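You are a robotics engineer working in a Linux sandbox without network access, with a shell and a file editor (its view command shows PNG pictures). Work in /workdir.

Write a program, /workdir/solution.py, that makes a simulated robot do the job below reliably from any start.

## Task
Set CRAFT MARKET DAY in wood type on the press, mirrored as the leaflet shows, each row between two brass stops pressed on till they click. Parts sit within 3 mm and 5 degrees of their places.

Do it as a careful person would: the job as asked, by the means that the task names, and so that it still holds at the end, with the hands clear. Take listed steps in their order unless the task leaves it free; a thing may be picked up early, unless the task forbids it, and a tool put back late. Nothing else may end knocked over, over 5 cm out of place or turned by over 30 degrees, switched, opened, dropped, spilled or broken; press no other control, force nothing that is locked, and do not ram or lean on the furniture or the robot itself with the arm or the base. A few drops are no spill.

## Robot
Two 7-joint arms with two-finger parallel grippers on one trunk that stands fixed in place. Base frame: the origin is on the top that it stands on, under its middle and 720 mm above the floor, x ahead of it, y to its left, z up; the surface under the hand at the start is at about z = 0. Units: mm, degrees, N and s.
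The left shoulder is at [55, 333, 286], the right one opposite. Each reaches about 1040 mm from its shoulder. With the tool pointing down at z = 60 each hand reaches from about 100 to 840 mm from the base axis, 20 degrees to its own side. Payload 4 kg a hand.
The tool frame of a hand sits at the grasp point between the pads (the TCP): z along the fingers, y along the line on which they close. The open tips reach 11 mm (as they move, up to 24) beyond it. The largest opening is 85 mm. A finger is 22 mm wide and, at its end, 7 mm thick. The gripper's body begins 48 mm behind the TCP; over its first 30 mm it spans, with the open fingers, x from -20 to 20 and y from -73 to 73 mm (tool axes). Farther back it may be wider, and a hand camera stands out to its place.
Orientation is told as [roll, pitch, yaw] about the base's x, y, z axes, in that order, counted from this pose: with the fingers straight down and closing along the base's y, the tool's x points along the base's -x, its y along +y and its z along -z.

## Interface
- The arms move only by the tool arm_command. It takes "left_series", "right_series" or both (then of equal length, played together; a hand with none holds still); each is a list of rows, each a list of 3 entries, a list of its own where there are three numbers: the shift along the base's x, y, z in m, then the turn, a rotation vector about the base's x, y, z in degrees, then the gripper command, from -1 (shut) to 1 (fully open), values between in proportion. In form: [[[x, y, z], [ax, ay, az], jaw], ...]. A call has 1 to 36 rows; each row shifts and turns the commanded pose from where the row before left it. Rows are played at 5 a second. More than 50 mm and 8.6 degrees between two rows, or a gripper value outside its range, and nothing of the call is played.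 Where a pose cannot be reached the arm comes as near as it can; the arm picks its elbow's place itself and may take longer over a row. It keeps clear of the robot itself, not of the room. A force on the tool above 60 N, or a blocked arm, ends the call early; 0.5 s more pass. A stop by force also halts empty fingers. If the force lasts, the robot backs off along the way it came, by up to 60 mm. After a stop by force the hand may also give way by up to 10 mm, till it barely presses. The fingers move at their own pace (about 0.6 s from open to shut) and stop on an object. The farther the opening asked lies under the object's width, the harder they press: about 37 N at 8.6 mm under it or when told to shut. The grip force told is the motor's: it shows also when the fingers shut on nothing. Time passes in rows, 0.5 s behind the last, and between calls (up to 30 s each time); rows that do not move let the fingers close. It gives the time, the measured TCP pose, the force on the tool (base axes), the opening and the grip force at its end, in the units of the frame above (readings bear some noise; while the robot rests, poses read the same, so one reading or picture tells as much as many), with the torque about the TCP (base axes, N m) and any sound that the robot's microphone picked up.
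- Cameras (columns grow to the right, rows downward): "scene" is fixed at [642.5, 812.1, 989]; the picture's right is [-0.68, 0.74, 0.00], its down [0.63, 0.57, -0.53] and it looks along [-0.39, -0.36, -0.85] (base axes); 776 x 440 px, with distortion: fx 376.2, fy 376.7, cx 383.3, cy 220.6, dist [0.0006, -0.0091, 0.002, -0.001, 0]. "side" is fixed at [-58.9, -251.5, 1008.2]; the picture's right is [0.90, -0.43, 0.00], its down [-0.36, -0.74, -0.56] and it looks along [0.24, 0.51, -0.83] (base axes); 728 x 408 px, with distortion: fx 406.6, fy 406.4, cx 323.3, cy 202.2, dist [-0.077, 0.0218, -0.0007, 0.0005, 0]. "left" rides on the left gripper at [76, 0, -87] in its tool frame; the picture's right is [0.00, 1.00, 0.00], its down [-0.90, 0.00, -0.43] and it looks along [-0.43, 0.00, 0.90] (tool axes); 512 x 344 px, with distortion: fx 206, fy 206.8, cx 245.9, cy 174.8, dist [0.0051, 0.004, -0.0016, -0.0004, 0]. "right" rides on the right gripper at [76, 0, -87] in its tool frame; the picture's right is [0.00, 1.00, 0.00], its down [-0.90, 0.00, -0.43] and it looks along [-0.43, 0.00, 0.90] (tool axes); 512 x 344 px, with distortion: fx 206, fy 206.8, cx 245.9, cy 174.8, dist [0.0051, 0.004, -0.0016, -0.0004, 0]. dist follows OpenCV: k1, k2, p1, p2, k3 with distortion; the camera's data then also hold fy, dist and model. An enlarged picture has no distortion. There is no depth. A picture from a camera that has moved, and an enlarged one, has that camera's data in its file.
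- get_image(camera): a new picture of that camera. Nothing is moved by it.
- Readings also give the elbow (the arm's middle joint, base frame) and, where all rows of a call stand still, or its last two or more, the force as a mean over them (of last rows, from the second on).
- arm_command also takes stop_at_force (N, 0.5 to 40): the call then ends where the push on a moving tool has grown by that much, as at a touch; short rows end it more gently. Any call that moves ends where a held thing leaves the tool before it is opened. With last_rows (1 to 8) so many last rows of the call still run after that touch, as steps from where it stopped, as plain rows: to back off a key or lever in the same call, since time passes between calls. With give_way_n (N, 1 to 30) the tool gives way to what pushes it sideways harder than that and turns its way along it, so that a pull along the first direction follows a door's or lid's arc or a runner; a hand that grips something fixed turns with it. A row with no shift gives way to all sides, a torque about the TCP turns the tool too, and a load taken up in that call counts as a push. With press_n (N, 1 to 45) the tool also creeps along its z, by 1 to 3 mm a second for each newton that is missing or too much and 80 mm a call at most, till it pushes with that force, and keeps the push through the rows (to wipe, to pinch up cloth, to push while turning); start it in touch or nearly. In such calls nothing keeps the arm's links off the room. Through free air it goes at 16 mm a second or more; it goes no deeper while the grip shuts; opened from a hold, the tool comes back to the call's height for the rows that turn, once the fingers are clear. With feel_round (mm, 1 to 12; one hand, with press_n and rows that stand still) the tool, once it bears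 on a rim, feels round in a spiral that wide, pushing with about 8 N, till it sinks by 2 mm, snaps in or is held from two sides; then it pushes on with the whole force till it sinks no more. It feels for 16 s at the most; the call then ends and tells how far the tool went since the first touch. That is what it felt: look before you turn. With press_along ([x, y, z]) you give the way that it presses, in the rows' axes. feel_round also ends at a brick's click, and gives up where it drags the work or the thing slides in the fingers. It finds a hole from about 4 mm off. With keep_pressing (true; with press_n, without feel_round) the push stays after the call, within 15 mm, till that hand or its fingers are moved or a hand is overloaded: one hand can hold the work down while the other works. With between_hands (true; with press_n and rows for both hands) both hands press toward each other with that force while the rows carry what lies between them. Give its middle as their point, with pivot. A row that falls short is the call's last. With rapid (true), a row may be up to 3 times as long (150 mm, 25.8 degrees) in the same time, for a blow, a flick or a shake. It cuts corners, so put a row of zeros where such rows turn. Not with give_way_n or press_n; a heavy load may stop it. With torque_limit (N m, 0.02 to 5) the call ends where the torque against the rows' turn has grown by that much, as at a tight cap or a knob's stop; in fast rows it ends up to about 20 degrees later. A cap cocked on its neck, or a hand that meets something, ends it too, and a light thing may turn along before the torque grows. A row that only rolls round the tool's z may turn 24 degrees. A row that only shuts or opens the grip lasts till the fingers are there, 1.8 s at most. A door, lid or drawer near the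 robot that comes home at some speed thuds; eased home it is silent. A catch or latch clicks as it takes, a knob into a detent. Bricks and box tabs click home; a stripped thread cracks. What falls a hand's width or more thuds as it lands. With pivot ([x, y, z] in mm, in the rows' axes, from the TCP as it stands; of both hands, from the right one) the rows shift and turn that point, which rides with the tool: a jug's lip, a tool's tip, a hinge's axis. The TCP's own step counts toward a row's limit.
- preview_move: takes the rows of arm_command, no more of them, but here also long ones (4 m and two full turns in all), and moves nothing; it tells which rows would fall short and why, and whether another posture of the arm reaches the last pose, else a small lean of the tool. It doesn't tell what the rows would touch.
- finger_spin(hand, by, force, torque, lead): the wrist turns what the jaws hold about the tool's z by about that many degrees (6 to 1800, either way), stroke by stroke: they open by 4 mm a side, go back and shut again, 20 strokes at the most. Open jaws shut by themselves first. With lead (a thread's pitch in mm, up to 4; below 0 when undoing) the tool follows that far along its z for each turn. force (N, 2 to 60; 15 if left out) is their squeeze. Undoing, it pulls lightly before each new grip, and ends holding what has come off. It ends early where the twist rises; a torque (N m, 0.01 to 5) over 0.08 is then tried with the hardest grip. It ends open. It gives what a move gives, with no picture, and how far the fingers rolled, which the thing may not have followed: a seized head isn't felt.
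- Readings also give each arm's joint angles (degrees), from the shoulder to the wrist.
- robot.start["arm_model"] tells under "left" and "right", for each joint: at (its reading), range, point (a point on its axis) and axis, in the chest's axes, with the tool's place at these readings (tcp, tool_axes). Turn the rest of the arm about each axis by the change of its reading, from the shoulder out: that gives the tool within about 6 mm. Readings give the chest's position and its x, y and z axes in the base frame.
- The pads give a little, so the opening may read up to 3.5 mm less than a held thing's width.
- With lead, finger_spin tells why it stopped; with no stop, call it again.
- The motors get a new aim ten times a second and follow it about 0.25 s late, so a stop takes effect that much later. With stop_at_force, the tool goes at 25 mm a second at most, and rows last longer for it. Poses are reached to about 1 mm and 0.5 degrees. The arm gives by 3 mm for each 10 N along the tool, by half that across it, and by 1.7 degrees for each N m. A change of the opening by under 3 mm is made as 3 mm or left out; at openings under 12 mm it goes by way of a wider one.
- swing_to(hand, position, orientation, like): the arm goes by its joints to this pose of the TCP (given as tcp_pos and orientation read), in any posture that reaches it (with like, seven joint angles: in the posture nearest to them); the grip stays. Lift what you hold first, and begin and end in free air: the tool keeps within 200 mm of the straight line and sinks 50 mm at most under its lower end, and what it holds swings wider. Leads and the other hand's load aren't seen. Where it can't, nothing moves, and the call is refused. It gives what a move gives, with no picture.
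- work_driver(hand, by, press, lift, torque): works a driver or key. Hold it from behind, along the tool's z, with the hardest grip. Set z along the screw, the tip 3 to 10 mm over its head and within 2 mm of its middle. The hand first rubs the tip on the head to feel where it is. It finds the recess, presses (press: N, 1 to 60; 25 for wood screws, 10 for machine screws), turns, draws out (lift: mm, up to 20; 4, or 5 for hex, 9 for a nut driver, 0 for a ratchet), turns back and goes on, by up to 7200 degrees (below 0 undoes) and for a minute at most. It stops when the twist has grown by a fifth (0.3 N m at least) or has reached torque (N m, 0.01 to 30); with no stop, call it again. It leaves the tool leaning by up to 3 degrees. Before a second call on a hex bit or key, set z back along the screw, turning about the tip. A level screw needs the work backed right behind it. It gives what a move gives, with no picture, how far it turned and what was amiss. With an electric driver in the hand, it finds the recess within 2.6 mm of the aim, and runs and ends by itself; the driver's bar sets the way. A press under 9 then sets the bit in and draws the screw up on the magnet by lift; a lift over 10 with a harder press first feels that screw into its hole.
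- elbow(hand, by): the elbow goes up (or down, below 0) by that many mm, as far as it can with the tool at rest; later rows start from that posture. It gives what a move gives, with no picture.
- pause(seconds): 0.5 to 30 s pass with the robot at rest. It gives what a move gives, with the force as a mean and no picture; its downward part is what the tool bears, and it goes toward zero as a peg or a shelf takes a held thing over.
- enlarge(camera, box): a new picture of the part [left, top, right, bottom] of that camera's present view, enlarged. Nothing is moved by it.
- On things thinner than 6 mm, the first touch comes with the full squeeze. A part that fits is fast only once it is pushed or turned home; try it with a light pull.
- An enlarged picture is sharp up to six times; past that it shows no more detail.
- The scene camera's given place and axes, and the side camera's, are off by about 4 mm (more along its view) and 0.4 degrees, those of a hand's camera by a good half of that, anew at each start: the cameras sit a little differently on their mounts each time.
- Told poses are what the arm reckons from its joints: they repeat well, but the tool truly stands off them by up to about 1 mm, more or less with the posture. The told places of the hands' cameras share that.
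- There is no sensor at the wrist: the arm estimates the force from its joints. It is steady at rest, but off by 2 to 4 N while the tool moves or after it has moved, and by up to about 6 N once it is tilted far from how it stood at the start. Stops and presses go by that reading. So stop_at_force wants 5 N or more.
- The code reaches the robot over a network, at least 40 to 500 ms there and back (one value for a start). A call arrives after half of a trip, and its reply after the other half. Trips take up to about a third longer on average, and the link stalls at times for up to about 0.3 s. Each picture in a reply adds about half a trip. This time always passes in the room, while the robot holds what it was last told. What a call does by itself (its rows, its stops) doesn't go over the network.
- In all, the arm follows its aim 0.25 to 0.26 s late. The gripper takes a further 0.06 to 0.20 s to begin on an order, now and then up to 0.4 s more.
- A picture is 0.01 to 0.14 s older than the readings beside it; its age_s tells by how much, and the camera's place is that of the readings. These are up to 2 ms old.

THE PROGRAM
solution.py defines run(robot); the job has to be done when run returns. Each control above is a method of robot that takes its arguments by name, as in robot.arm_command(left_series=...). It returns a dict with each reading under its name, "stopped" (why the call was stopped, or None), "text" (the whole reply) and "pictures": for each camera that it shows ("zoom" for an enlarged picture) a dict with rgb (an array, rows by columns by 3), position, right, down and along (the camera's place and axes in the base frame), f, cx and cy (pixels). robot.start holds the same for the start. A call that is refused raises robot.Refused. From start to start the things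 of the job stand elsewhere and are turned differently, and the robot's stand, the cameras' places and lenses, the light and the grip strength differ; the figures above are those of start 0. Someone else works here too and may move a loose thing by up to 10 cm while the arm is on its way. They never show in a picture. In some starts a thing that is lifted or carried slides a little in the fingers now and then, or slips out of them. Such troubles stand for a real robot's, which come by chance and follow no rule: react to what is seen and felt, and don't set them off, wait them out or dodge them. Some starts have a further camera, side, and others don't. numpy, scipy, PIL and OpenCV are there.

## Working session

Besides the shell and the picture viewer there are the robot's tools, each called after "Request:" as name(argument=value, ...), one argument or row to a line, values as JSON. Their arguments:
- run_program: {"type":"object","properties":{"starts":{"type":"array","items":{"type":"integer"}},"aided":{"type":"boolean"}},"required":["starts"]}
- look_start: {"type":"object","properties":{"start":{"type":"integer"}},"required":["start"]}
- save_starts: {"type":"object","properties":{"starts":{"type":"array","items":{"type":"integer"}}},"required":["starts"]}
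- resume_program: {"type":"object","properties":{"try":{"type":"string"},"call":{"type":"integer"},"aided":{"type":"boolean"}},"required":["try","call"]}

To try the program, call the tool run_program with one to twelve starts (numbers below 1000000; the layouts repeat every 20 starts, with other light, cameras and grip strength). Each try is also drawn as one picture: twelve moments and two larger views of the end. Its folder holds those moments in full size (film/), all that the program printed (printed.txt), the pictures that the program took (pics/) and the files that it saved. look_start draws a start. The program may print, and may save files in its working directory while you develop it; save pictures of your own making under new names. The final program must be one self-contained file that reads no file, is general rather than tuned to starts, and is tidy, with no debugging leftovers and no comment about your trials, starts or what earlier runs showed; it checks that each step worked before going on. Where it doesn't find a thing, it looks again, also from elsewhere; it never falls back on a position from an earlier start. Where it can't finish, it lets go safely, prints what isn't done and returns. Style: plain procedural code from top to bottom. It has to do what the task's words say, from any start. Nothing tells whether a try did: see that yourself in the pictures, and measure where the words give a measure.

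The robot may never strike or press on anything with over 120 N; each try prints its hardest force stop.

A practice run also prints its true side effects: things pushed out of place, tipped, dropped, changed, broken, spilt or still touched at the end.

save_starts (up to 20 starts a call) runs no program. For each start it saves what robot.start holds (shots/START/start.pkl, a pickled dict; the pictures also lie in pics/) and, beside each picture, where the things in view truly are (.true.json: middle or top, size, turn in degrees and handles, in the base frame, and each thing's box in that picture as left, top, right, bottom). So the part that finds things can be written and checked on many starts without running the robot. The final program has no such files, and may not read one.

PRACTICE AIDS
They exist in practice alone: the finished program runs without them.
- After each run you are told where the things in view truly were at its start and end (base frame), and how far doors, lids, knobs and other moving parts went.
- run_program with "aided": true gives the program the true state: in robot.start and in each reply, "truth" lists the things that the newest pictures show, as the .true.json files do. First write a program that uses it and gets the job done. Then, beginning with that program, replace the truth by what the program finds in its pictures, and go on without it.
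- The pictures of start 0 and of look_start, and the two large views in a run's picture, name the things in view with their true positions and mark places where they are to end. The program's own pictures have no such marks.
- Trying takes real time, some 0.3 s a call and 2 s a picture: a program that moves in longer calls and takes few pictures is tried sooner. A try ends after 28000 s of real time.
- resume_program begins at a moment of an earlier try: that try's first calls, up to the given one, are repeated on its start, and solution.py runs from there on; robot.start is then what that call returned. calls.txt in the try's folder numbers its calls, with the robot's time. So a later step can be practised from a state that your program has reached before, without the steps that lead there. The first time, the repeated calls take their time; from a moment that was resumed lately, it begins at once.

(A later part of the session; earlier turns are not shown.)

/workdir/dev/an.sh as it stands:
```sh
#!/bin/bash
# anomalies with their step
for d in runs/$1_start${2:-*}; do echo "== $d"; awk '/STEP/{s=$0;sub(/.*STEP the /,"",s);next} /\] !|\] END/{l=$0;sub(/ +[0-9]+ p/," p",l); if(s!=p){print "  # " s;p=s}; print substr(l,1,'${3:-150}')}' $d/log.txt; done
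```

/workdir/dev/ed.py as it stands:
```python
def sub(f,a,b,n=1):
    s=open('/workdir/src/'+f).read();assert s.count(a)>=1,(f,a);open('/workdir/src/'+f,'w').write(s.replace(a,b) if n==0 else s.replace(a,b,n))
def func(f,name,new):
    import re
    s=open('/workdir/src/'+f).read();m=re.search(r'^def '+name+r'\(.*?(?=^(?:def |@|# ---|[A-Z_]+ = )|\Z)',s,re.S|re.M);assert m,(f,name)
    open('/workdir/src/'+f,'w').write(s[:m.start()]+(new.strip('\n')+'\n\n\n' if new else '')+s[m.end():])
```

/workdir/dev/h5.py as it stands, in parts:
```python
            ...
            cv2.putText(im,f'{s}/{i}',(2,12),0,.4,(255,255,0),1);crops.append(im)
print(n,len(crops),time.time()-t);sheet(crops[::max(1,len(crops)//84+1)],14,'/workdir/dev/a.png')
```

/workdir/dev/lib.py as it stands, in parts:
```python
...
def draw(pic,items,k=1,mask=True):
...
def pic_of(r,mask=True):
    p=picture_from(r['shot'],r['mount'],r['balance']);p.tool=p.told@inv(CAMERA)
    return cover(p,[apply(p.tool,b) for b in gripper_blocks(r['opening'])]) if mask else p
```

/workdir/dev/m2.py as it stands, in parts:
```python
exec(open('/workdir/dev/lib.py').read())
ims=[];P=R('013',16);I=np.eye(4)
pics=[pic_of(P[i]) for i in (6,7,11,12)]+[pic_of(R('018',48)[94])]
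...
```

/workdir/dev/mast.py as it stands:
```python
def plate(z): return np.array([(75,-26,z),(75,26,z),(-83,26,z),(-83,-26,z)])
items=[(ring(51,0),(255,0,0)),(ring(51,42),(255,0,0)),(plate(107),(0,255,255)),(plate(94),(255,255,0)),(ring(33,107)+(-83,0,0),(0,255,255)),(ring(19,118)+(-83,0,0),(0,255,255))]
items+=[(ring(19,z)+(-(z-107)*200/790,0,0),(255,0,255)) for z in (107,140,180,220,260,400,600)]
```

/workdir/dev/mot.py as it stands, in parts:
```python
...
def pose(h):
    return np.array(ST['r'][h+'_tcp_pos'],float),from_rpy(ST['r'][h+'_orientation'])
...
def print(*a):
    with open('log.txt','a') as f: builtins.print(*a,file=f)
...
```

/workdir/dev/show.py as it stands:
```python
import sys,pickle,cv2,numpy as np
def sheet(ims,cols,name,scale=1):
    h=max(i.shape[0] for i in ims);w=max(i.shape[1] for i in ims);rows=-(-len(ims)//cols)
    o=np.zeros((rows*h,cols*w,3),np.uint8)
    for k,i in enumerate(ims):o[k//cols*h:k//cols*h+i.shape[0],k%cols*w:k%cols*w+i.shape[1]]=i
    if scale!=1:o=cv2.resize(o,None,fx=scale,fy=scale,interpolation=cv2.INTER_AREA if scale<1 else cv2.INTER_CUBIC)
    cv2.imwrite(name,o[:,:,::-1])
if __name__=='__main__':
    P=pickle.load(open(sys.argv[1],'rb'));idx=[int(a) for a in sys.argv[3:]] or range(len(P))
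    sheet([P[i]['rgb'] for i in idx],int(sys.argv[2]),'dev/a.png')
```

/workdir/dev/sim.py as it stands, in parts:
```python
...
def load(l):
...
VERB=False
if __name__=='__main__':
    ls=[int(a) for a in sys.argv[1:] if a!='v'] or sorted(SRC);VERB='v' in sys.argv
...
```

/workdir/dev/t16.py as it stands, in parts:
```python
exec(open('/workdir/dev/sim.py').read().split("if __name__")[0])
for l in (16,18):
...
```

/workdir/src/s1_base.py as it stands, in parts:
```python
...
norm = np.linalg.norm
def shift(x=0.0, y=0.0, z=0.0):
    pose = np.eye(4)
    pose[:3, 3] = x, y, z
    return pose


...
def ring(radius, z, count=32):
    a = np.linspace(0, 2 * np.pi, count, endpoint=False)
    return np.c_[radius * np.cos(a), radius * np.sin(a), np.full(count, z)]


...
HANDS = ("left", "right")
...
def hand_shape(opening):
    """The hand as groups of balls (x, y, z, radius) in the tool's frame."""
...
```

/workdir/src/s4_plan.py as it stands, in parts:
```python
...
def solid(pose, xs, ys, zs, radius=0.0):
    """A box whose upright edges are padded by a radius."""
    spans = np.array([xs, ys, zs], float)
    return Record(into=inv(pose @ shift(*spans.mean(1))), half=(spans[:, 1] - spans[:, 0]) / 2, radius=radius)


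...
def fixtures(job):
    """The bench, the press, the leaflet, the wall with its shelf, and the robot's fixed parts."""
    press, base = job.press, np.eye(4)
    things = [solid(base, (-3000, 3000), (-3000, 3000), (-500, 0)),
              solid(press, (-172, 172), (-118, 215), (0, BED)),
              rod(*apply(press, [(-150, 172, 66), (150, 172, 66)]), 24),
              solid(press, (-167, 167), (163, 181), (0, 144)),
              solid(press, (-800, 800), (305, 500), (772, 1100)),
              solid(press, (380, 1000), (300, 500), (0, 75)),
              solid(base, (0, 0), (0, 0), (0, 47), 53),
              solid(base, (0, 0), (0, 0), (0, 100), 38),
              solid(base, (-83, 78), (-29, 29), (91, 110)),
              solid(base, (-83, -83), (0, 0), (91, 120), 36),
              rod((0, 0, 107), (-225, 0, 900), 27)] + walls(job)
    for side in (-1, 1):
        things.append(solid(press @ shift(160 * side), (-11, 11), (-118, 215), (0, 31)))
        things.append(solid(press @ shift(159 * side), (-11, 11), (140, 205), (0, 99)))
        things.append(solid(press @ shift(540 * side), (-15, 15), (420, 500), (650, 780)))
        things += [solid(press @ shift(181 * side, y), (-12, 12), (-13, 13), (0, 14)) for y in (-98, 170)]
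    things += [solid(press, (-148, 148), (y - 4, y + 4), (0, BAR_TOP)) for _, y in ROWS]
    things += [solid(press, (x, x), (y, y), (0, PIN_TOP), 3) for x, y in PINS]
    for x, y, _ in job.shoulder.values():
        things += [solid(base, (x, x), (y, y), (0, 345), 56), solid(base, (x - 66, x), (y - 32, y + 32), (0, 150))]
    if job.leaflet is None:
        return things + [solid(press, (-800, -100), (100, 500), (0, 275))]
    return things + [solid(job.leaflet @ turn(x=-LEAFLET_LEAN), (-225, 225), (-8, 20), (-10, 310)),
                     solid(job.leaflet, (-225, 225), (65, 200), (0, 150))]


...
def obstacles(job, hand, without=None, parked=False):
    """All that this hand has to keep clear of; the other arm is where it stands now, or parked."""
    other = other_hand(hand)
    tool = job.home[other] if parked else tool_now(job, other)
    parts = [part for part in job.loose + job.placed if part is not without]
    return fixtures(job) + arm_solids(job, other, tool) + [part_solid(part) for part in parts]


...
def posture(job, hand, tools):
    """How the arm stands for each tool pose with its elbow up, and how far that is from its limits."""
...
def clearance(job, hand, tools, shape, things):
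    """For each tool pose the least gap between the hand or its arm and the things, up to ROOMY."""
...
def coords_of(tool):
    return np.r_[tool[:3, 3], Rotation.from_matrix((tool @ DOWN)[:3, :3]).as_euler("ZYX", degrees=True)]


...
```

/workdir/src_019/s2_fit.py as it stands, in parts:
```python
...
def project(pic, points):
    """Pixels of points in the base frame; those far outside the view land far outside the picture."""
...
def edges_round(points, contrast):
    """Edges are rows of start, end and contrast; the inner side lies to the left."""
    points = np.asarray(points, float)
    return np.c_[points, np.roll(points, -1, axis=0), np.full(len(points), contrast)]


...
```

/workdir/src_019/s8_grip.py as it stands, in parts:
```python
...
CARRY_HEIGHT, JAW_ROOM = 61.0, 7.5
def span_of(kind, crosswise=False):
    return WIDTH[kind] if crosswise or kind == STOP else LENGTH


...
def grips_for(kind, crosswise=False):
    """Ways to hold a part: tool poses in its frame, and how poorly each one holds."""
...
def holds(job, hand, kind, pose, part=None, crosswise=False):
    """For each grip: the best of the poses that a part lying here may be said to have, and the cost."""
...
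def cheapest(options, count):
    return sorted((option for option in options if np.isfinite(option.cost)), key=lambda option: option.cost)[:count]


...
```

```bash
cd /workdir && cat > dev/t17.py <<'E'
exec(open('/workdir/dev/sim.py').read().split("if __name__")[0])
job=load(16);part=[p for p in job.loose if p.kind=='D'][0];k='D'
job.loose=[p for p in job.loose if p.kind in ('D','stop','A','Y')]
print([(p.kind,p.pose[:2,3].round()) for p in job.loose])
for hand in HANDS:
  for cw in (False,True):
    print(hand,cw,[(round(h.cost,1),coords_of(h.pose@h.grip).round()[:5].tolist()) for h in cheapest(holds(job,hand,k,part.pose,part,cw),3)])
    grips,_=grips_for(k,cw);tools=part.pose@grips;things=obstacles(job,hand,part,True);sh=hand_shape(round(span_of(k,cw)+JAW_ROOM))
    G=np.array([[clearance(job,hand,shift(z=z)@tools,sh,[t]) for t in things] for z in (0,30,61)]).min(0)
    a=posture(job,hand,tools)
    for i in np.argsort(-G.min(0))[:40:5]: print('   ',coords_of(tools[i]).round(),G[:,i].min().round(1),G[:,i].argmin(),a.stretch[i].round(),a.winding[i].round())
E
python3 dev/t17.py
```

```text
[('D', array([96., -4.])), ('stop', array([119., -94.])), ('A', array([72., 80.])), ('stop', array([167., 168.])), ('stop', array([150.,  52.])), ('Y', array([593., 198.])), ('stop', array([572., 122.])), ('A', array([817., -68.])), ('A', array([655., -56.])), ('stop', array([599.,  25.])), ('stop', array([564.,  75.]))]
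left False []
    [105. -12.  28. -41.  30.   0.] 0.5 8 177.0 31.0
    [104. -11.  32. -41.  20.   0.] -1.3 8 138.0 33.0
    [106. -13.  32. -41.  45.   0.] -2.2 8 149.0 30.0
    [100.  -8.  33. -41.  30.   0.] -4.0 8 173.0 31.0
    [ 99.  -7.  27. -41.  20.   0.] -4.6 8 132.0 33.0
    [102.  -9.  26. -41.  10.   0.] -5.1 8 84.0 35.0
    [ 98.  -5.  26. 139. -10.  -0.] -6.6 8 81.0 140.0
    [ 98.  -5.  31. -41.  10.   0.] -7.7 8 84.0 36.0
left True []
    [110.  11.  27.  49.  50.   0.] 0.2 8 -81.0 2.0
    [109.  10.  35.  49.  30.   0.] -1.8 8 -76.0 23.0
    [110.  12.  32.  49.  50.   0.] -2.7 8 -76.0 3.0
    [106.   7.  33.  49.  45.   0.] -4.0 8 -91.0 6.0
    [105.   6.  34.  49.  40.   0.] -4.8 8 -92.0 11.0
    [106.   7.  34.  49.  10.   0.] -5.8 8 -11.0 102.0
    [101.   1.  35.  49.  30.   0.] -6.7 8 -79.0 24.0
    [106.   7.  29.  49.  10.   0.] -7.3 8 -16.0 98.0
right False []
    [105. -12.  28. -41.  30.   0.] 0.5 8 -55.0 25.0
    [104. -11.  32. -41.  20.   0.] -1.3 8 -35.0 48.0
    [106. -13.  32. -41.  45.   0.] -2.2 8 -42.0 13.0
    [100.  -8.  33. -41.  30.   0.] -4.0 8 -53.0 28.0
    [ 99.  -7.  27. -41.  20.   0.] -4.6 8 -40.0 45.0
    [102.  -9.  26. -41.  10.   0.] -5.1 8 -12.0 92.0
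    [ 98.  -5.  26. 139. -10.  -0.] -6.6 8 -11.0 61.0
    [ 98.  -5.  31. -41.  10.   0.] -7.7 8 -7.0 98.0
right True []
    [110.  11.  27.  49.  50.   0.] 0.2 8 117.0 25.0
    [109.  10.  35.  49.  30.   0.] -1.8 8 175.0 25.0
    [110.  12.  32.  49.  50.   0.] -2.7 8 115.0 25.0
    [106.   7.  33.  49.  45.   0.] -4.0 8 142.0 25.0
    [105.   6.  34.  49.  40.   0.] -4.8 8 166.0 25.0
    [106.   7.  34.  49.  10.   0.] -5.8 8 92.0 28.0
    [101.   1.  35.  49.  30.   0.] -6.7 8 172.0 25.0
    [106.   7.  29.  49.  10.   0.] -7.3 8 88.0 28.0
```

```bash
cd /workdir && cat dev/m2.py | head -40; cat > dev/m4.py <<'E'
exec(open('/workdir/dev/lib.py').read())
ims=[]
for s in (16,18):
  P=pickle.load(open(f'/workdir/runs/013_start{s}/pics.pkl','rb'))
  for i,r in enumerate(P):
    pic=pic_of(r);uv=project(pic,[60,0,100]);h,w=pic.rgb.shape[:2]
    if 40<uv[0]<w-40 and 40<uv[1]<h-40 and norm(pic.pose[:3,3]-(60,0,100))<330:
        e=np.vstack([edges_round([(-83,-26,z),(75,-26,z),(75,26,z),(-83,26,z)],0) for z in (107,)]+[edges_round(ring(51,0),0)])
        im=draw(pic,[(np.eye(4),e,(255,0,0))],k=1,mask=False);cv2.putText(im,f'{s}/{i}',(5,20),0,.6,(255,255,0),2);ims.append(im)
print(len(ims));sheet(ims[:6],2,'/workdir/dev/a.png')
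E
python3 dev/m4.py
```

```text
exec(open('/workdir/dev/lib.py').read())
ims=[];P=R('013',16);I=np.eye(4)
pics=[pic_of(P[i]) for i in (6,7,11,12)]+[pic_of(R('018',48)[94])]
S=pickle.load(open('shots/16/start.pkl','rb'));pics.append(picture_from(S['pictures']['side']))
exec(open('dev/mast.py').read())
for pic in pics:
    c=project(pic,np.array([-10,0,85.]));r=105*pic.focal[0]/norm(pic.pose[:3,3]-(0,0,85));k=250/r
    q=Record(**vars(pic));M=np.array([[k,0,250-k*c[0]],[0,k,250-k*c[1]]]);q.rgb=255*(cv2.warpAffine(pic.rgb,M,(500,500),flags=cv2.INTER_CUBIC).clip(0,255)/255)**.6;q.focal=pic.focal*k;q.centre=pic.centre*k+M[:,2]
    ims.append(draw(q,[(I,edges_round(e,0),col) for e,col in items],mask=False));print(pic.pose[:3,3].round())
sheet(ims,3,'dev/a.png')
def tri(obs):
    def res(p):
        out=[]
        for t,u in obs.items():
            pic=pics[t];c=project(pic,np.array([-10,0,85.]));k=250/(105*pic.focal[0]/norm(pic.pose[:3,3]-(0,0,85)))
            out+=list((project(pic,p)-c)*k+250-u)
        return out
    r=least_squares(res,np.array([0,0,90.]));return r.x.round(1),np.abs(r.fun).max().round(1)
if len(sys.argv)>1:
  print('socket',tri({1:(98,48),2:(85,402),3:(320,462),4:(78,45)}))
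  print('screw+y',tri({1:(181,119),4:(165,115),3:(273,382),2:(127,320)}))
  print('screw-y',tri({0:(258,82),2:(177,388),3:(353,379)}))
  print('screw side',tri({1:(202,42),4:(179,28),3:(226,447),2:(20,394)}))
  print('corner+y',tri({0:(297,474),1:(395,415),3:(172,15),4:(404,415)}))
  print('corner-y',tri({0:(153,441),2:(442,120),4:(290,483)}))
obs={0:[(280,248),(475,35)],1:[(228,258),(0,128)],2:[(238,232),(0,264)],3:[(283,232),(500,345)],4:[(232,262),(0,128)],5:[(248,203),(457,3)]}
def res(v):
    out=[]
    for t,us in obs.items():
        pic=pics[t];c=project(pic,np.array([-10,0,85.]));k=250/(105*pic.focal[0]/norm(pic.pose[:3,3]-(0,0,85)))
        a,b=(project(pic,np.array([[v[0],v[1],107],[v[0]+v[2]*80,v[1]+v[3]*80,187]]))-c)*k+250;d=(b-a)/norm(b-a)
        out+=[d[0]*(u-a)[1]-d[1]*(u-a)[0] for u in us]
    return out
r=least_squares(res,np.zeros(4));print(r.x,r.fun)
8
```

View /workdir/dev/a.png

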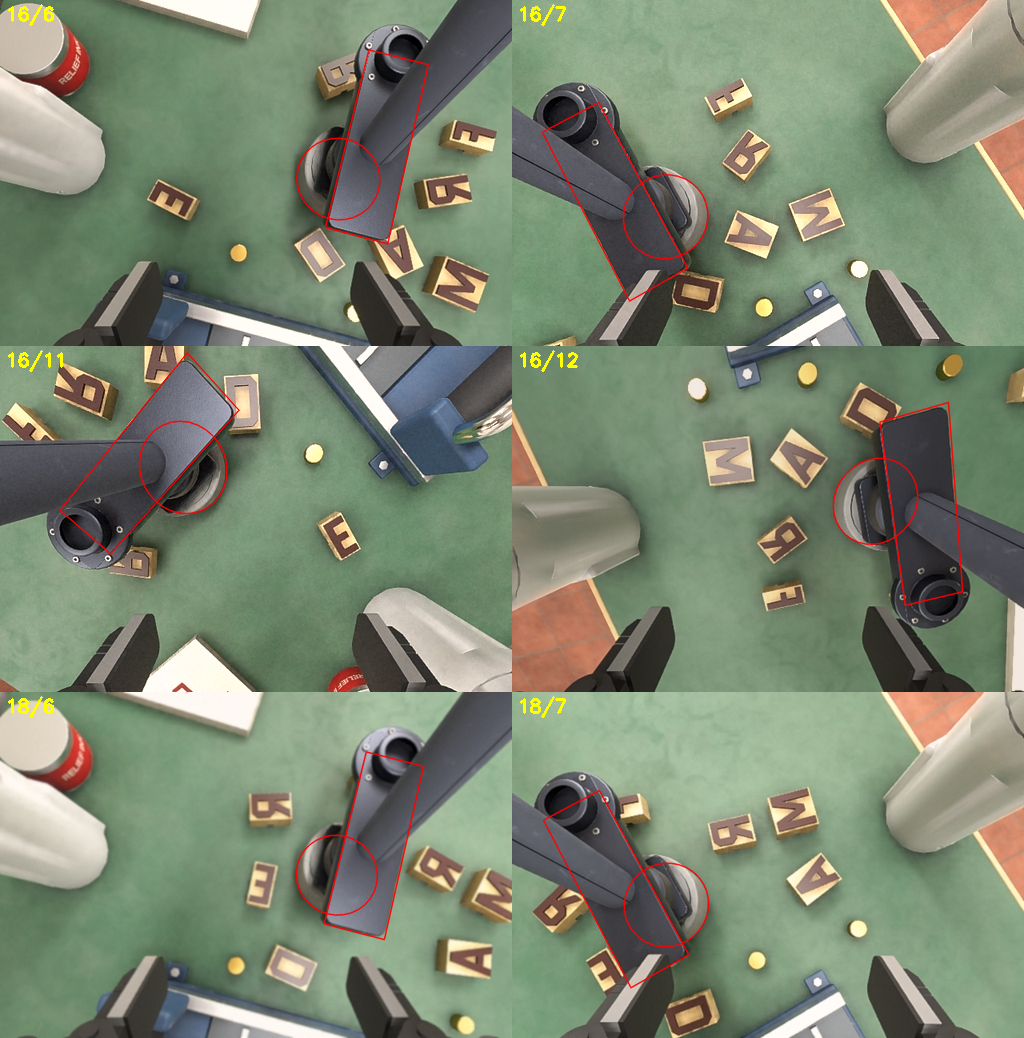

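```bash
cd /workdir && python3 - <<'E'
exec(open('dev/ed.py').read())
sub('s4_plan.py','solid(base, (-83, 78), (-29, 29), (91, 110)),','solid(base, (-83, 70), (-21, 21), (92, 109), 6),')
sub('s4_plan.py','solid(base, (-83, -83), (0, 0), (91, 120), 36),','solid(base, (-83, -83), (0, 0), (92, 120), 35),')
E
timeout 570 python3 dev/sim.py 16 18; ./build.sh dev/hooks.py
```

```text
16: rows 1183 t 24 s:r0 s:r0 s:l0 C:l0 R:r0 A:r0 F:r-10 T:l0 M:r30 A:r20 R:r-20 K:r10 E:l10 T:r20 D:l30 A:r20 Y:l0 s:r0 s:l0 s:l0
18: rows 1173 t 34 s:r0 s:r0 s:l0 C:l20 R:r0 A:l0 F:l-20 T:l0 M:r0 A:r0 R:r20 K:r20 E:l0 T>:r30 T:l0 D:l0 A:r30 Y:l0 s:r0 s:l0 s:l0
1947 solution.py
```

Request:
run_program(
  starts=[56,58,50,51,54,55,57,59],
)

```text
start 56: the program ran to its end; ended at 1758 s after 1336 calls; force stops 0; side effects: none; picture: runs/022_start56/film.png
truly, at the start (base frame, mm): wooden letter c middle [686.0, 187.0, 12.0], turned 170.0 degrees; wooden letter r middle [-122.0, -30.0, 12.0], turned -143.0 degrees; wooden letter a middle [655.0, -56.0, 12.0], turned -121.0 degrees; wooden letter f middle [-84.0, 136.0, 12.0], turned 178.0 degrees; wooden letter t middle [777.0, 17.0, 12.0], turned -171.0 degrees; wooden letter m middle [88.0, 155.0, 12.0], turned 171.0 degrees; wooden letter a middle [816.0, -68.0, 12.0], turned -177.0 degrees; wooden letter r middle [-12.0, 120.0, 12.0], turned -157.0 degrees; wooden letter k middle [739.0, -68.0, 12.0], turned 48.0 degrees; wooden letter e middle [78.0, -185.0, 12.0], turned 168.0 degrees; wooden letter t middle [669.0, 78.0, 12.0], turned -175.0 degrees; wooden letter d middle [96.0, -5.0, 12.0], turned 138.0 degrees; wooden letter a middle [71.0, 80.0, 12.0], turned -51.0 degrees; wooden letter y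 middle [593.0, 199.0, 12.0], turned 179.0 degrees; brass stop middle [166.0, 167.0, 7.0], turned -164.0 degrees; brass stop middle [150.0, 51.0, 7.0], turned 180.0 degrees
truly, at the end (base frame, mm): wooden letter c middle [285.0, -62.0, 32.0], turned 180.0 degrees; wooden letter r middle [-104.0, -7.0, 12.0], turned -165.0 degrees; wooden letter a middle [354.0, -62.0, 32.0], turned -180.0 degrees; wooden letter f middle [390.0, -62.0, 32.0], turned 180.0 degrees; wooden letter t middle [777.0, 17.0, 12.0], turned -171.0 degrees; wooden letter m middle [266.0, 10.0, 32.0], turned -180.0 degrees; wooden letter a middle [816.0, -68.0, 12.0], turned -177.0 degrees; wooden letter r middle [318.0, -62.0, 32.0], turned -180.0 degrees; wooden letter k middle [739.0, -68.0, 12.0], turned 48.0 degrees; wooden letter e middle [78.0, -185.0, 12.0], turned 168.0 degrees; wooden letter t middle [417.0, -62.0, 32.0], turned -180.0 degrees; wooden letter d middle [96.0, -5.0, 12.0], turned 138.0 degrees; wooden letter a middle [309.0, 10.0, 32.0], turned -180.0 degrees; wooden letter y middle [593.0, 199.0, 12.0], turned 179.0 degrees; brass stop middle [281.0, 82.0, 32.0], turned 151.0 degrees; brass stop middle [260.0, -62.0, 32.0], turned 14.0 degrees
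Gave up: a part that is needed can't be found or reached
Not done: the R of MARKET, the K of MARKET, the E of MARKET, the T of MARKET, the D of DAY, the A of DAY, the Y of DAY, the left stop of CRAFT, the left stop of MARKET, the left stop of DAY

start 58: the program ran to its end; ended at 4577 s after 2812 calls; force stops 0; side effects: none; picture: runs/022_start58/film.png
truly, at the start (base frame, mm): wooden letter c middle [817.0, 111.0, 12.0], turned 161.0 degrees; wooden letter r middle [-55.0, -101.0, 12.0], turned -163.0 degrees; wooden letter a middle [582.0, 19.0, 12.0], turned 176.0 degrees; wooden letter f middle [-123.0, 12.0, 12.0], turned 163.0 degrees; wooden letter t middle [745.0, 83.0, 12.0], turned -105.0 degrees; wooden letter m middle [-20.0, 187.0, 12.0], turned 165.0 degrees; wooden letter a middle [821.0, -61.0, 12.0], turned 161.0 degrees; wooden letter r middle [-33.0, 112.0, 12.0], turned 164.0 degrees; wooden letter k middle [753.0, 1.0, 12.0], turned 165.0 degrees; wooden letter e middle [40.0, -87.0, 12.0], turned 93.0 degrees; wooden letter t middle [593.0, 113.0, 12.0], turned -163.0 degrees; wooden letter d middle [126.0, -29.0, 12.0], turned 171.0 degrees; wooden letter a middle [62.0, 167.0, 12.0], turned -172.0 degrees; wooden letter y middle [633.0, 215.0, 12.0], turned 166.0 degrees; brass stop middle [138.0, 184.0, 7.0], turned 143.0 degrees; brass stop middle [140.0, -92.0, 7.0], turned -153.0 degrees
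truly, at the end (base frame, mm): wooden letter c middle [286.0, -62.0, 32.0], turned -180.0 degrees; wooden letter r middle [344.0, 10.0, 32.0], turned -180.0 degrees; wooden letter a middle [354.0, -62.0, 32.0], turned -180.0 degrees; wooden letter f middle [386.0, -62.0, 32.0], turned -180.0 degrees; wooden letter t middle [439.0, 10.0, 32.0], turned -180.0 degrees; wooden letter m middle [266.0, 10.0, 32.0], turned -180.0 degrees; wooden letter a middle [346.0, 82.0, 32.0], turned -180.0 degrees; wooden letter r middle [318.0, -62.0, 32.0], turned -180.0 degrees; wooden letter k middle [379.0, 10.0, 32.0], turned -180.0 degrees; wooden letter e middle [411.0, 10.0, 32.0], turned -180.0 degrees; wooden letter t middle [413.0, -62.0, 32.0], turned -180.0 degrees; wooden letter d middle [309.0, 82.0, 32.0], turned -180.0 degrees; wooden letter a middle [308.0, 10.0, 32.0], turned -180.0 degrees; wooden letter y middle [386.0, 82.0, 32.0], turned -180.0 degrees; brass stop middle [233.0, 10.0, 32.0], turned 144.0 degrees; brass stop middle [440.0, -62.0, 32.0], turned -151.0 degrees
Gave up: a part that is needed can't be found or reached
Not done: the left stop of DAY

start 50: the program ran to its end; ended at 814 s after 625 calls; force stops 0; side effects: none; picture: runs/022_start50/film.png
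truly, at the start (base frame, mm): wooden letter c middle [167.0, 772.0, 12.0], turned -84.0 degrees; wooden letter r middle [387.0, -86.0, 12.0], turned -102.0 degrees; wooden letter a middle [364.0, 723.0, 12.0], turned 53.0 degrees; wooden letter f middle [107.0, -114.0, 12.0], turned -114.0 degrees; wooden letter t middle [210.0, 671.0, 12.0], turned -62.0 degrees; wooden letter m middle [207.0, -15.0, 12.0], turned -115.0 degrees; wooden letter a middle [319.0, 796.0, 12.0], turned -106.0 degrees; wooden letter r middle [307.0, -38.0, 12.0], turned -93.0 degrees; wooden letter k middle [284.0, 692.0, 12.0], turned -90.0 degrees; wooden letter e middle [445.0, 43.0, 12.0], turned -120.0 degrees; wooden letter t middle [364.0, 655.0, 12.0], turned -106.0 degrees; wooden letter d middle [177.0, 61.0, 12.0], turned -96.0 degrees; wooden letter a middle [93.0, 107.0, 12.0], turned 61.0 degrees; wooden letter y middle [83.0, 630.0, 12.0], turned -115.0 degrees; brass stop middle [231.0, 123.0, 7.0], turned -115.0 degrees; brass stop middle [299.0, 142.0, 7.0], turned -85.0 degrees
truly, at the end (base frame, mm): wooden letter c middle [362.0, 285.0, 32.0], turned -90.0 degrees; wooden letter r middle [362.0, 319.0, 32.0], turned -90.0 degrees; wooden letter a middle [362.0, 355.0, 32.0], turned -90.0 degrees; wooden letter f middle [362.0, 387.0, 32.0], turned -90.0 degrees; wooden letter t middle [362.0, 414.0, 32.0], turned -90.0 degrees; wooden letter m middle [290.0, 266.0, 32.0], turned -90.0 degrees; wooden letter a middle [218.0, 346.0, 32.0], turned -90.0 degrees; wooden letter r middle [290.0, 345.0, 32.0], turned -90.0 degrees; wooden letter k middle [290.0, 381.0, 32.0], turned -89.0 degrees; wooden letter e middle [290.0, 414.0, 32.0], turned -90.0 degrees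; wooden letter t middle [290.0, 442.0, 32.0], turned -90.0 degrees; wooden letter d middle [218.0, 309.0, 32.0], turned -90.0 degrees; wooden letter a middle [290.0, 308.0, 32.0], turned -90.0 degrees; wooden letter y middle [218.0, 386.0, 32.0], turned -90.0 degrees; brass stop middle [290.0, 233.0, 32.0], turned -101.0 degrees; brass stop middle [362.0, 260.0, 32.0], turned -130.0 degrees

start 51: the program ran to its end; ended at 782 s after 638 calls; force stops 0; side effects: none; picture: runs/022_start51/film.png
truly, at the start (base frame, mm): wooden letter c middle [155.0, 824.0, 12.0], turned 132.0 degrees; wooden letter r middle [340.0, -120.0, 12.0], turned -99.0 degrees; wooden letter a middle [413.0, 583.0, 12.0], turned -79.0 degrees; wooden letter f middle [144.0, -75.0, 12.0], turned -91.0 degrees; wooden letter t middle [238.0, 746.0, 12.0], turned -120.0 degrees; wooden letter m middle [139.0, -4.0, 12.0], turned -103.0 degrees; wooden letter a middle [330.0, 810.0, 12.0], turned -89.0 degrees; wooden letter r middle [315.0, -60.0, 12.0], turned -88.0 degrees; wooden letter k middle [398.0, 725.0, 12.0], turned -104.0 degrees; wooden letter e middle [447.0, 94.0, 12.0], turned -83.0 degrees; wooden letter t middle [317.0, 657.0, 12.0], turned -116.0 degrees; wooden letter d middle [218.0, 33.0, 12.0], turned -11.0 degrees; wooden letter a middle [271.0, 136.0, 12.0], turned -101.0 degrees; wooden letter y middle [90.0, 617.0, 12.0], turned -58.0 degrees; brass stop middle [159.0, 122.0, 7.0], turned -102.0 degrees; brass stop middle [385.0, 85.0, 7.0], turned 43.0 degrees
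truly, at the end (base frame, mm): wooden letter c middle [362.0, 285.0, 32.0], turned -90.0 degrees; wooden letter r middle [362.0, 319.0, 32.0], turned -90.0 degrees; wooden letter a middle [362.0, 355.0, 32.0], turned -90.0 degrees; wooden letter f middle [362.0, 387.0, 32.0], turned -90.0 degrees; wooden letter t middle [290.0, 442.0, 32.0], turned -90.0 degrees; wooden letter m middle [290.0, 265.0, 32.0], turned -90.0 degrees; wooden letter a middle [218.0, 346.0, 32.0], turned -90.0 degrees; wooden letter r middle [290.0, 344.0, 32.0], turned -90.0 degrees; wooden letter k middle [290.0, 380.0, 32.0], turned -90.0 degrees; wooden letter e middle [290.0, 412.0, 32.0], turned -90.0 degrees; wooden letter t middle [362.0, 415.0, 32.0], turned -90.0 degrees; wooden letter d middle [218.0, 309.0, 32.0], turned -90.0 degrees; wooden letter a middle [290.0, 308.0, 32.0], turned -90.0 degrees; wooden letter y middle [218.0, 386.0, 32.0], turned -90.0 degrees; brass stop middle [290.0, 233.0, 32.0], turned -102.0 degrees; brass stop middle [218.0, 281.0, 32.0], turned 58.0 degrees

start 54: the program ran to its end; ended at 878 s after 643 calls; force stops 0; side effects: none; picture: runs/022_start54/film.png
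truly, at the start (base frame, mm): wooden letter c middle [280.0, 709.0, 12.0], turned -63.0 degrees; wooden letter r middle [275.0, -137.0, 12.0], turned -64.0 degrees; wooden letter a middle [360.0, 711.0, 12.0], turned -65.0 degrees; wooden letter f middle [129.0, -70.0, 12.0], turned -87.0 degrees; wooden letter t middle [133.0, 707.0, 12.0], turned -177.0 degrees; wooden letter m middle [122.0, 37.0, 12.0], turned -96.0 degrees; wooden letter a middle [380.0, 781.0, 12.0], turned 85.0 degrees; wooden letter r middle [272.0, 3.0, 12.0], turned -104.0 degrees; wooden letter k middle [211.0, 638.0, 12.0], turned -100.0 degrees; wooden letter e middle [426.0, 3.0, 12.0], turned -90.0 degrees; wooden letter t middle [282.0, 631.0, 12.0], turned -96.0 degrees; wooden letter d middle [248.0, 63.0, 12.0], turned -91.0 degrees; wooden letter a middle [94.0, 151.0, 12.0], turned -99.0 degrees; wooden letter y middle [76.0, 606.0, 12.0], turned -84.0 degrees; brass stop middle [203.0, 118.0, 7.0], turned -58.0 degrees; brass stop middle [295.0, 122.0, 7.0], turned -101.0 degrees
truly, at the end (base frame, mm): wooden letter c middle [362.0, 286.0, 32.0], turned -90.0 degrees; wooden letter r middle [290.0, 344.0, 32.0], turned -90.0 degrees; wooden letter a middle [362.0, 354.0, 32.0], turned -90.0 degrees; wooden letter f middle [362.0, 387.0, 32.0], turned -90.0 degrees; wooden letter t middle [362.0, 414.0, 32.0], turned -90.0 degrees; wooden letter m middle [290.0, 266.0, 32.0], turned -90.0 degrees; wooden letter a middle [218.0, 347.0, 32.0], turned -90.0 degrees; wooden letter r middle [362.0, 318.0, 32.0], turned -90.0 degrees; wooden letter k middle [290.0, 381.0, 32.0], turned -90.0 degrees; wooden letter e middle [290.0, 413.0, 32.0], turned -90.0 degrees; wooden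 letter t middle [290.0, 441.0, 32.0], turned -90.0 degrees; wooden letter d middle [218.0, 309.0, 32.0], turned -90.0 degrees; wooden letter a middle [290.0, 308.0, 32.0], turned -90.0 degrees; wooden letter y middle [218.0, 387.0, 32.0], turned -90.0 degrees; brass stop middle [290.0, 233.0, 32.0], turned -43.0 degrees; brass stop middle [362.0, 260.0, 32.0], turned -146.0 degrees

start 55: the program ran to its end; ended at 1154 s after 798 calls; force stops 0; side effects: none; picture: runs/022_start55/film.png
truly, at the start (base frame, mm): wooden letter c middle [60.0, 689.0, 12.0], turned 97.0 degrees; wooden letter r middle [312.0, -182.0, 12.0], turned -52.0 degrees; wooden letter a middle [357.0, 601.0, 12.0], turned -49.0 degrees; wooden letter f middle [88.0, -175.0, 12.0], turned -97.0 degrees; wooden letter t middle [23.0, 590.0, 12.0], turned 164.0 degrees; wooden letter m middle [116.0, -81.0, 12.0], turned -86.0 degrees; wooden letter a middle [366.0, 690.0, 12.0], turned -64.0 degrees; wooden letter r middle [253.0, -110.0, 12.0], turned -107.0 degrees; wooden letter k middle [242.0, 669.0, 12.0], turned -79.0 degrees; wooden letter e middle [339.0, -31.0, 12.0], turned -62.0 degrees; wooden letter t middle [239.0, 580.0, 12.0], turned -98.0 degrees; wooden letter d middle [253.0, 9.0, 12.0], turned -174.0 degrees; wooden letter a middle [128.0, -4.0, 12.0], turned -66.0 degrees; wooden letter y middle [152.0, 592.0, 12.0], turned -84.0 degrees; brass stop middle [79.0, 117.0, 7.0], turned -58.0 degrees; brass stop middle [239.0, 70.0, 7.0], turned -88.0 degrees
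truly, at the end (base frame, mm): wooden letter c middle [312.0, 235.0, 32.0], turned -90.0 degrees; wooden letter r middle [312.0, 270.0, 32.0], turned -90.0 degrees; wooden letter a middle [312.0, 306.0, 32.0], turned -90.0 degrees; wooden letter f middle [312.0, 338.0, 32.0], turned -90.0 degrees; wooden letter t middle [240.0, 391.0, 32.0], turned -90.0 degrees; wooden letter m middle [240.0, 216.0, 32.0], turned -90.0 degrees; wooden letter a middle [240.0, 259.0, 32.0], turned -90.0 degrees; wooden letter r middle [240.0, 295.0, 32.0], turned -90.0 degrees; wooden letter k middle [240.0, 330.0, 32.0], turned -90.0 degrees; wooden letter e middle [240.0, 362.0, 32.0], turned -90.0 degrees; wooden letter t middle [312.0, 365.0, 32.0], turned -90.0 degrees; wooden letter d middle [168.0, 259.0, 32.0], turned -90.0 degrees; wooden letter a middle [168.0, 296.0, 32.0], turned -90.0 degrees; wooden letter y middle [168.0, 336.0, 32.0], turned -90.0 degrees; brass stop middle [168.0, 231.0, 32.0], turned -88.0 degrees; brass stop middle [240.0, 183.0, 32.0], turned 167.0 degrees

start 57: the program ran to its end; ended at 1949 s after 1097 calls; force stops 0; side effects: none; picture: runs/022_start57/film.png
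truly, at the start (base frame, mm): wooden letter c middle [64.0, 747.0, 12.0], turned -76.0 degrees; wooden letter r middle [261.0, -133.0, 12.0], turned 59.0 degrees; wooden letter a middle [344.0, 633.0, 12.0], turned -106.0 degrees; wooden letter f middle [150.0, -145.0, 12.0], turned -89.0 degrees; wooden letter t middle [60.0, 552.0, 12.0], turned -85.0 degrees; wooden letter m middle [79.0, -93.0, 12.0], turned -86.0 degrees; wooden letter a middle [296.0, 738.0, 12.0], turned -94.0 degrees; wooden letter r middle [178.0, -75.0, 12.0], turned -101.0 degrees; wooden letter k middle [158.0, 575.0, 12.0], turned 144.0 degrees; wooden letter e middle [436.0, 78.0, 12.0], turned -102.0 degrees; wooden letter t middle [249.0, 609.0, 12.0], turned -82.0 degrees; wooden letter d middle [206.0, 9.0, 12.0], turned -55.0 degrees; wooden letter a middle [124.0, 21.0, 12.0], turned -75.0 degrees; wooden letter y middle [79.0, 611.0, 12.0], turned -71.0 degrees; brass stop middle [135.0, 76.0, 7.0], turned 81.0 degrees; brass stop middle [340.0, 83.0, 7.0], turned -92.0 degrees
truly, at the end (base frame, mm): wooden letter c middle [312.0, 235.0, 32.0], turned -90.0 degrees; wooden letter r middle [312.0, 269.0, 32.0], turned -90.0 degrees; wooden letter a middle [344.0, 633.0, 12.0], turned -106.0 degrees; wooden letter f middle [312.0, 337.0, 32.0], turned -90.0 degrees; wooden letter t middle [60.0, 552.0, 12.0], turned -85.0 degrees; wooden letter m middle [240.0, 216.0, 32.0], turned -90.0 degrees; wooden letter a middle [312.0, 305.0, 32.0], turned -90.0 degrees; wooden letter r middle [283.0, -20.0, 17.0], turned 28.0 degrees; wooden letter k middle [158.0, 575.0, 12.0], turned 144.0 degrees; wooden letter e middle [436.0, 78.0, 12.0], turned -102.0 degrees; wooden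 letter t middle [312.0, 364.0, 32.0], turned -90.0 degrees; wooden letter d middle [207.0, 13.0, 12.0], turned -58.0 degrees; wooden letter a middle [240.0, 259.0, 32.0], turned -90.0 degrees; wooden letter y middle [79.0, 611.0, 12.0], turned -71.0 degrees; brass stop middle [240.0, 183.0, 32.0], turned 65.0 degrees; brass stop middle [40.0, 141.0, 7.0], turned 107.0 degrees
Gave up: a part that is needed can't be found or reached
Not done: the R of MARKET, the K of MARKET, the E of MARKET, the T of MARKET, the D of DAY, the A of DAY, the Y of DAY, the left stop of CRAFT, the left stop of MARKET, the left stop of DAY

start 59: the program ran to its end; ended at 1022 s after 700 calls; force stops 0; side effects: none; picture: runs/022_start59/film.png
truly, at the start (base frame, mm): wooden letter c middle [128.0, 743.0, 12.0], turned -180.0 degrees; wooden letter r middle [320.0, -93.0, 12.0], turned -98.0 degrees; wooden letter a middle [376.0, 668.0, 12.0], turned -14.0 degrees; wooden letter f middle [329.0, -37.0, 12.0], turned -104.0 degrees; wooden letter t middle [287.0, 730.0, 12.0], turned -74.0 degrees; wooden letter m middle [88.0, -23.0, 12.0], turned 163.0 degrees; wooden letter a middle [313.0, 817.0, 12.0], turned -159.0 degrees; wooden letter r middle [211.0, -30.0, 12.0], turned -45.0 degrees; wooden letter k middle [181.0, 644.0, 12.0], turned -104.0 degrees; wooden letter e middle [450.0, 3.0, 12.0], turned -103.0 degrees; wooden letter t middle [261.0, 650.0, 12.0], turned -75.0 degrees; wooden letter d middle [188.0, 95.0, 12.0], turned -102.0 degrees; wooden letter a middle [101.0, 180.0, 12.0], turned -83.0 degrees; wooden letter y middle [82.0, 528.0, 12.0], turned -102.0 degrees; brass stop middle [131.0, 261.0, 7.0], turned -40.0 degrees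; brass stop middle [405.0, 111.0, 7.0], turned -82.0 degrees
truly, at the end (base frame, mm): wooden letter c middle [362.0, 285.0, 32.0], turned -90.0 degrees; wooden letter r middle [290.0, 345.0, 32.0], turned -90.0 degrees; wooden letter a middle [362.0, 354.0, 32.0], turned -90.0 degrees; wooden letter f middle [362.0, 386.0, 32.0], turned -90.0 degrees; wooden letter t middle [290.0, 442.0, 32.0], turned -90.0 degrees; wooden letter m middle [290.0, 266.0, 32.0], turned -90.0 degrees; wooden letter a middle [218.0, 346.0, 32.0], turned -90.0 degrees; wooden letter r middle [362.0, 317.0, 32.0], turned -90.0 degrees; wooden letter k middle [290.0, 381.0, 32.0], turned -90.0 degrees; wooden letter e middle [290.0, 413.0, 32.0], turned -90.0 degrees; wooden letter t middle [362.0, 414.0, 32.0], turned -90.0 degrees; wooden letter d middle [218.0, 309.0, 32.0], turned -90.0 degrees; wooden letter a middle [290.0, 309.0, 32.0], turned -90.0 degrees; wooden letter y middle [218.0, 386.0, 32.0], turned -90.0 degrees; brass stop middle [290.0, 233.0, 32.0], turned 96.0 degrees; brass stop middle [218.0, 281.0, 32.0], turned -142.0 degrees
```

```bash
cd /workdir && dev/an.sh 022 56 170 | awk '!/preview/' | cut -c1-170 | head -70
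```

```text
== runs/022_start56
  # A of CRAFT
[ 336.4 p31] !   play right [-4. 73. 85. -0.  0. -0.] [-0.3, -0.3, 0.7] 10.5 ['stopped in row 4 (right hand): the held thing left the tool; the commanded pose is now the 
[ 336.4 p31] !  travel right [-5. 72. 86. -0.  0.  0.] False [ 46.  30.   6. 114.  -5.  36. -37.] 0
[ 337.3 p31] ! carry False
[ 337.3 p31] ! deliver None
[ 337.3 p31] ! free_hand False [-5. 72. 85. -0.  0. -0.]
[ 414.9 p39] !match_any ['A'] [-35.  82.  22.] [36, 37, 38] ('A', array([396.6, -60.6,  35.1]), 10, 0.69)
[ 414.9 p39] !stray A [-47.  72.  24.  10.  -1.   7.] lean 10 low 19.0
[ 414.9 p39] !plan relay A right 2.34 39 [ 0.  1. 27. 90.  5.  0.] [-47.  69.  51.  97.  -5.  -2.] [-240.   81.   30.   90.    5.    0.]
  # T of CRAFT
[ 536.5 p52] ! slid [-1.87 -0.67  0.   -0.02  0.31  0.12] in hand [-0.57  0.44  7.38 -0.56 -0.51  0.05]
  # R of MARKET
[ 649.6 p62] !   play right [ 475.   42.   87. -143.  -20.   -0.] [-0.3, -0.2, -2.0] 8.0 ['stopped in row 3 (right hand): the held thing left the tool; the commanded pose
[ 649.6 p62] ! carry False
[ 649.6 p62] ! deliver None
[ 649.6 p62] ! free_hand False [ 475.   42.   87. -143.  -20.   -0.]
[ 688.5 p68] !match_any ['R'] [579. 186.  22.] [65, 66, 67] None
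[ 885.8 p82] !plan relay R right 4.81 50.8 [12.  0. 28.  0. 30.  0.] [466.  21.  28.  15.  30.   0.] [ 290. -126.   28.  -30.   30.   -0.]
[ 910.9 p83] ! doubt R
[ 971.8 p87] ! picked False 58.8 [-0.  0.  0.  0.  0.  0.]
[1204.1 p99] !match_any ['R'] [549. 192.  22.] [96, 97, 98] None
[1225.0 p100] !plan relay R right 5.49 50.8 [12.  0. 28.  0. 30.  0.] [465.  21.  28.  15.  30.   0.] [ 290. -126.   28.  -30.   30.   -0.]
[1244.8 p101] ! doubt R
[1252.2 p102] ! picked False 58.8 [-0.  0.  0.  0.  0.  0.]
[1252.2 p102] !plan relay R right 5.14 50.8 [12.  0. 28.  0. 30.  0.] [466.  21.  28.  15.  30.   0.] [ 290. -126.   28.  -30.   30.   -0.]
[1256.4 p103] ! doubt R
[1263.3 p104] ! picked False 58.8 [-0.  0.  0.  0.  0.  0.]
[1263.3 p104] !plan relay R right 5.41 50.8 [12.  0. 28.  0. 30.  0.] [466.  21.  28.  15.  30.  -0.] [ 290. -126.   28.  -30.   30.   -0.]
[1267.1 p105] ! doubt R
[1274.6 p106] ! picked False 58.8 [-0.  0.  0.  0.  0.  0.]
[1274.6 p106] !plan relay R right 6.01 50.8 [12.  0. 28.  0. 30.  0.] [465.  22.  28.  15.  30.   0.] [ 290. -126.   28.  -30.   30.   -0.]
[1278.9 p107] ! doubt R
[1307.0 p111] !  travel right [697.  87.  64. -75.  50.  -0.] False [ 163.   30.    6.  105.   -4.   45. -125.] 
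[1346.3 p112] !match_any ['R'] [673. 174.  22.] [109, 110, 111] None
[1454.6 p120] !match_any ['R'] [513. 180.  22.] [117, 118, 119] None
[1470.3 p121] ! picked False 58.8 [-0.  0.  0.  0.  0.  0.]
[1508.8 p125] !match_any ['R'] [513. 180.  22.] [122, 123, 124] None
[1692.3 p136] !match_any ['R'] [527. 384.  22.] [133, 134, 135] None
[1721.8 p138] !plan relay R right 4.8 50.8 [12.  0. 28.  0. 30.  0.] [466.  21.  28.  15.  30.   0.] [ 290. -126.   28.  -30.   30.   -0.]
[1727.4 p139] ! doubt R
[1734.8 p140] ! picked False 58.8 [-0.  0.  0.  0.  0.  0.]
[1734.8 p140] !plan relay R right 5.5 50.8 [12.  0. 28.  0. 30.  0.] [465.  21.  28.  15.  30.   0.] [ 290. -126.   28.  -30.   30.   -0.]
[1738.4 p141] ! doubt R
[1745.9 p142] ! picked False 58.8 [-0.  0.  0.  0.  0.  0.]
[1745.9 p142] !plan None R
[1758.4 p142] END
```

```bash
cd /workdir && dev/an.sh 022 57 190 | awk '!/preview/' | head -70
```

```text
== runs/022_start57
  # right stop of DAY
[ 151.8 p18] !   play right [216. 100.  88.  15.   1.   0.] [-0.1, 1.3, 0.5] 0.0 ['stopped in row 4 (right hand): the held thing left the tool; the commanded pose is now the measured one']
[ 151.8 p18] ! carry False
[ 151.8 p18] ! deliver None
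[ 151.8 p18] ! free_hand False [216. 100.  88.  15.   1.   0.]
[ 208.2 p22] ! seat_stop False
[ 232.9 p24] ! seat_stop False
[ 256.4 p26] ! seat_stop False
[ 280.6 p28] ! seat_stop False
[ 281.6 p28] ! deliver None
[ 281.6 p28] ! free_hand True [ 71. -72.  82. -15.   2.   0.]
[ 330.2 p31] ! seat_stop False
[ 354.7 p33] ! seat_stop False
[ 378.9 p35] ! seat_stop False
[ 403.2 p37] ! seat_stop False
[ 404.2 p37] ! deliver None
[ 404.2 p37] ! free_hand True [ 72. -66.  83.  90.   9.   0.]
[ 453.3 p40] ! seat_stop False
[ 454.1 p42] ! deliver None
[ 454.1 p42] ! free_hand True [  65.  -69.   84. -150.    1.   -0.]
[ 467.0 p43] ! picked False 27.6 [-0.  0.  0.  0.  0.  0.]
[ 504.4 p46] ! seat_stop False
[ 528.8 p48] ! seat_stop False
[ 553.5 p50] ! seat_stop False
[ 577.9 p52] ! seat_stop False
[ 578.9 p52] ! deliver None
[ 578.9 p52] ! free_hand True [ 74. -72.  84.  30.  13.   0.]
[ 626.7 p55] ! seat_stop False
[ 650.2 p57] ! seat_stop False
[ 674.6 p59] ! seat_stop False
[ 675.4 p61] ! slid [-1.16  0.39  0.    0.21  0.12  0.1 ] in hand [ 2.2  -0.26 -2.19 -1.43 -4.73  0.2 ]
[ 698.9 p61] ! seat_stop False
[ 700.5 p61] ! deliver None
[ 700.5 p61] ! free_hand True [ 69. -68.  85. -90.  -5.  -1.]
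[ 714.3 p62] ! doubt stop
[ 727.9 p63] ! picked False 27.6 [-0.  0.  0.  0.  0.  0.]
[ 782.8 p66] ! seat_stop False
[ 806.3 p68] ! seat_stop False
[ 831.0 p70] ! seat_stop False
[ 855.3 p72] ! seat_stop False
[ 856.1 p72] ! deliver None
[ 856.1 p72] ! free_hand True [ 72. -70.  83. -60.  14.  -1.]
[ 907.9 p75] ! seat_stop False
[ 932.4 p77] ! seat_stop False
[ 956.8 p79] ! seat_stop False
[ 957.8 p81] ! slid [ 1.07 -0.32  0.   -0.31 -0.07 -0.26] in hand [ 1.06  0.3  -4.53 -0.05 -1.72  0.45]
[ 981.5 p81] ! seat_stop False
[ 982.5 p81] ! deliver None
[ 982.5 p81] ! free_hand True [ 70. -66.  83. 135.   1.  -1.]
[1032.2 p84] ! seat_stop False
[1056.5 p86] ! seat_stop False
[1080.9 p88] ! seat_stop False
[1081.7 p90] ! deliver None
[1081.7 p90] ! free_hand True [  68.  -75.   82. -120.    2.   -1.]
[1134.0 p93] ! seat_stop False
[1158.3 p95] ! seat_stop False
[1181.9 p97] ! seat_stop False
[1206.2 p99] ! seat_stop False
[1207.0 p99] ! deliver None
[1207.0 p99] ! free_hand True [ 69. -67.  84.  61.  12.   0.]
[1257.0 p102] ! seat_stop False
[1280.6 p104] ! seat_stop False
[1305.0 p106] ! seat_stop False
[1306.0 p108] ! slid [-0.7   0.61  0.    0.42  0.09  0.24] in hand [ 1.59 -0.26 -2.97 -1.27 -4.15  0.87]
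[1329.6 p108] ! seat_stop False
[1330.6 p108] ! deliver None
[1330.6 p108] ! free_hand True [ 68. -67.  86. -44. -16.  -1.]
  # A of MARKET
[1555.4 p135] !plan relay A right 3.01 39 [  0.   0.  27. -90.   0.   0.] [ 278. -115.   26.  -75.    0.   -0.] [240.  40.  27. -60.   0.   0.]
```

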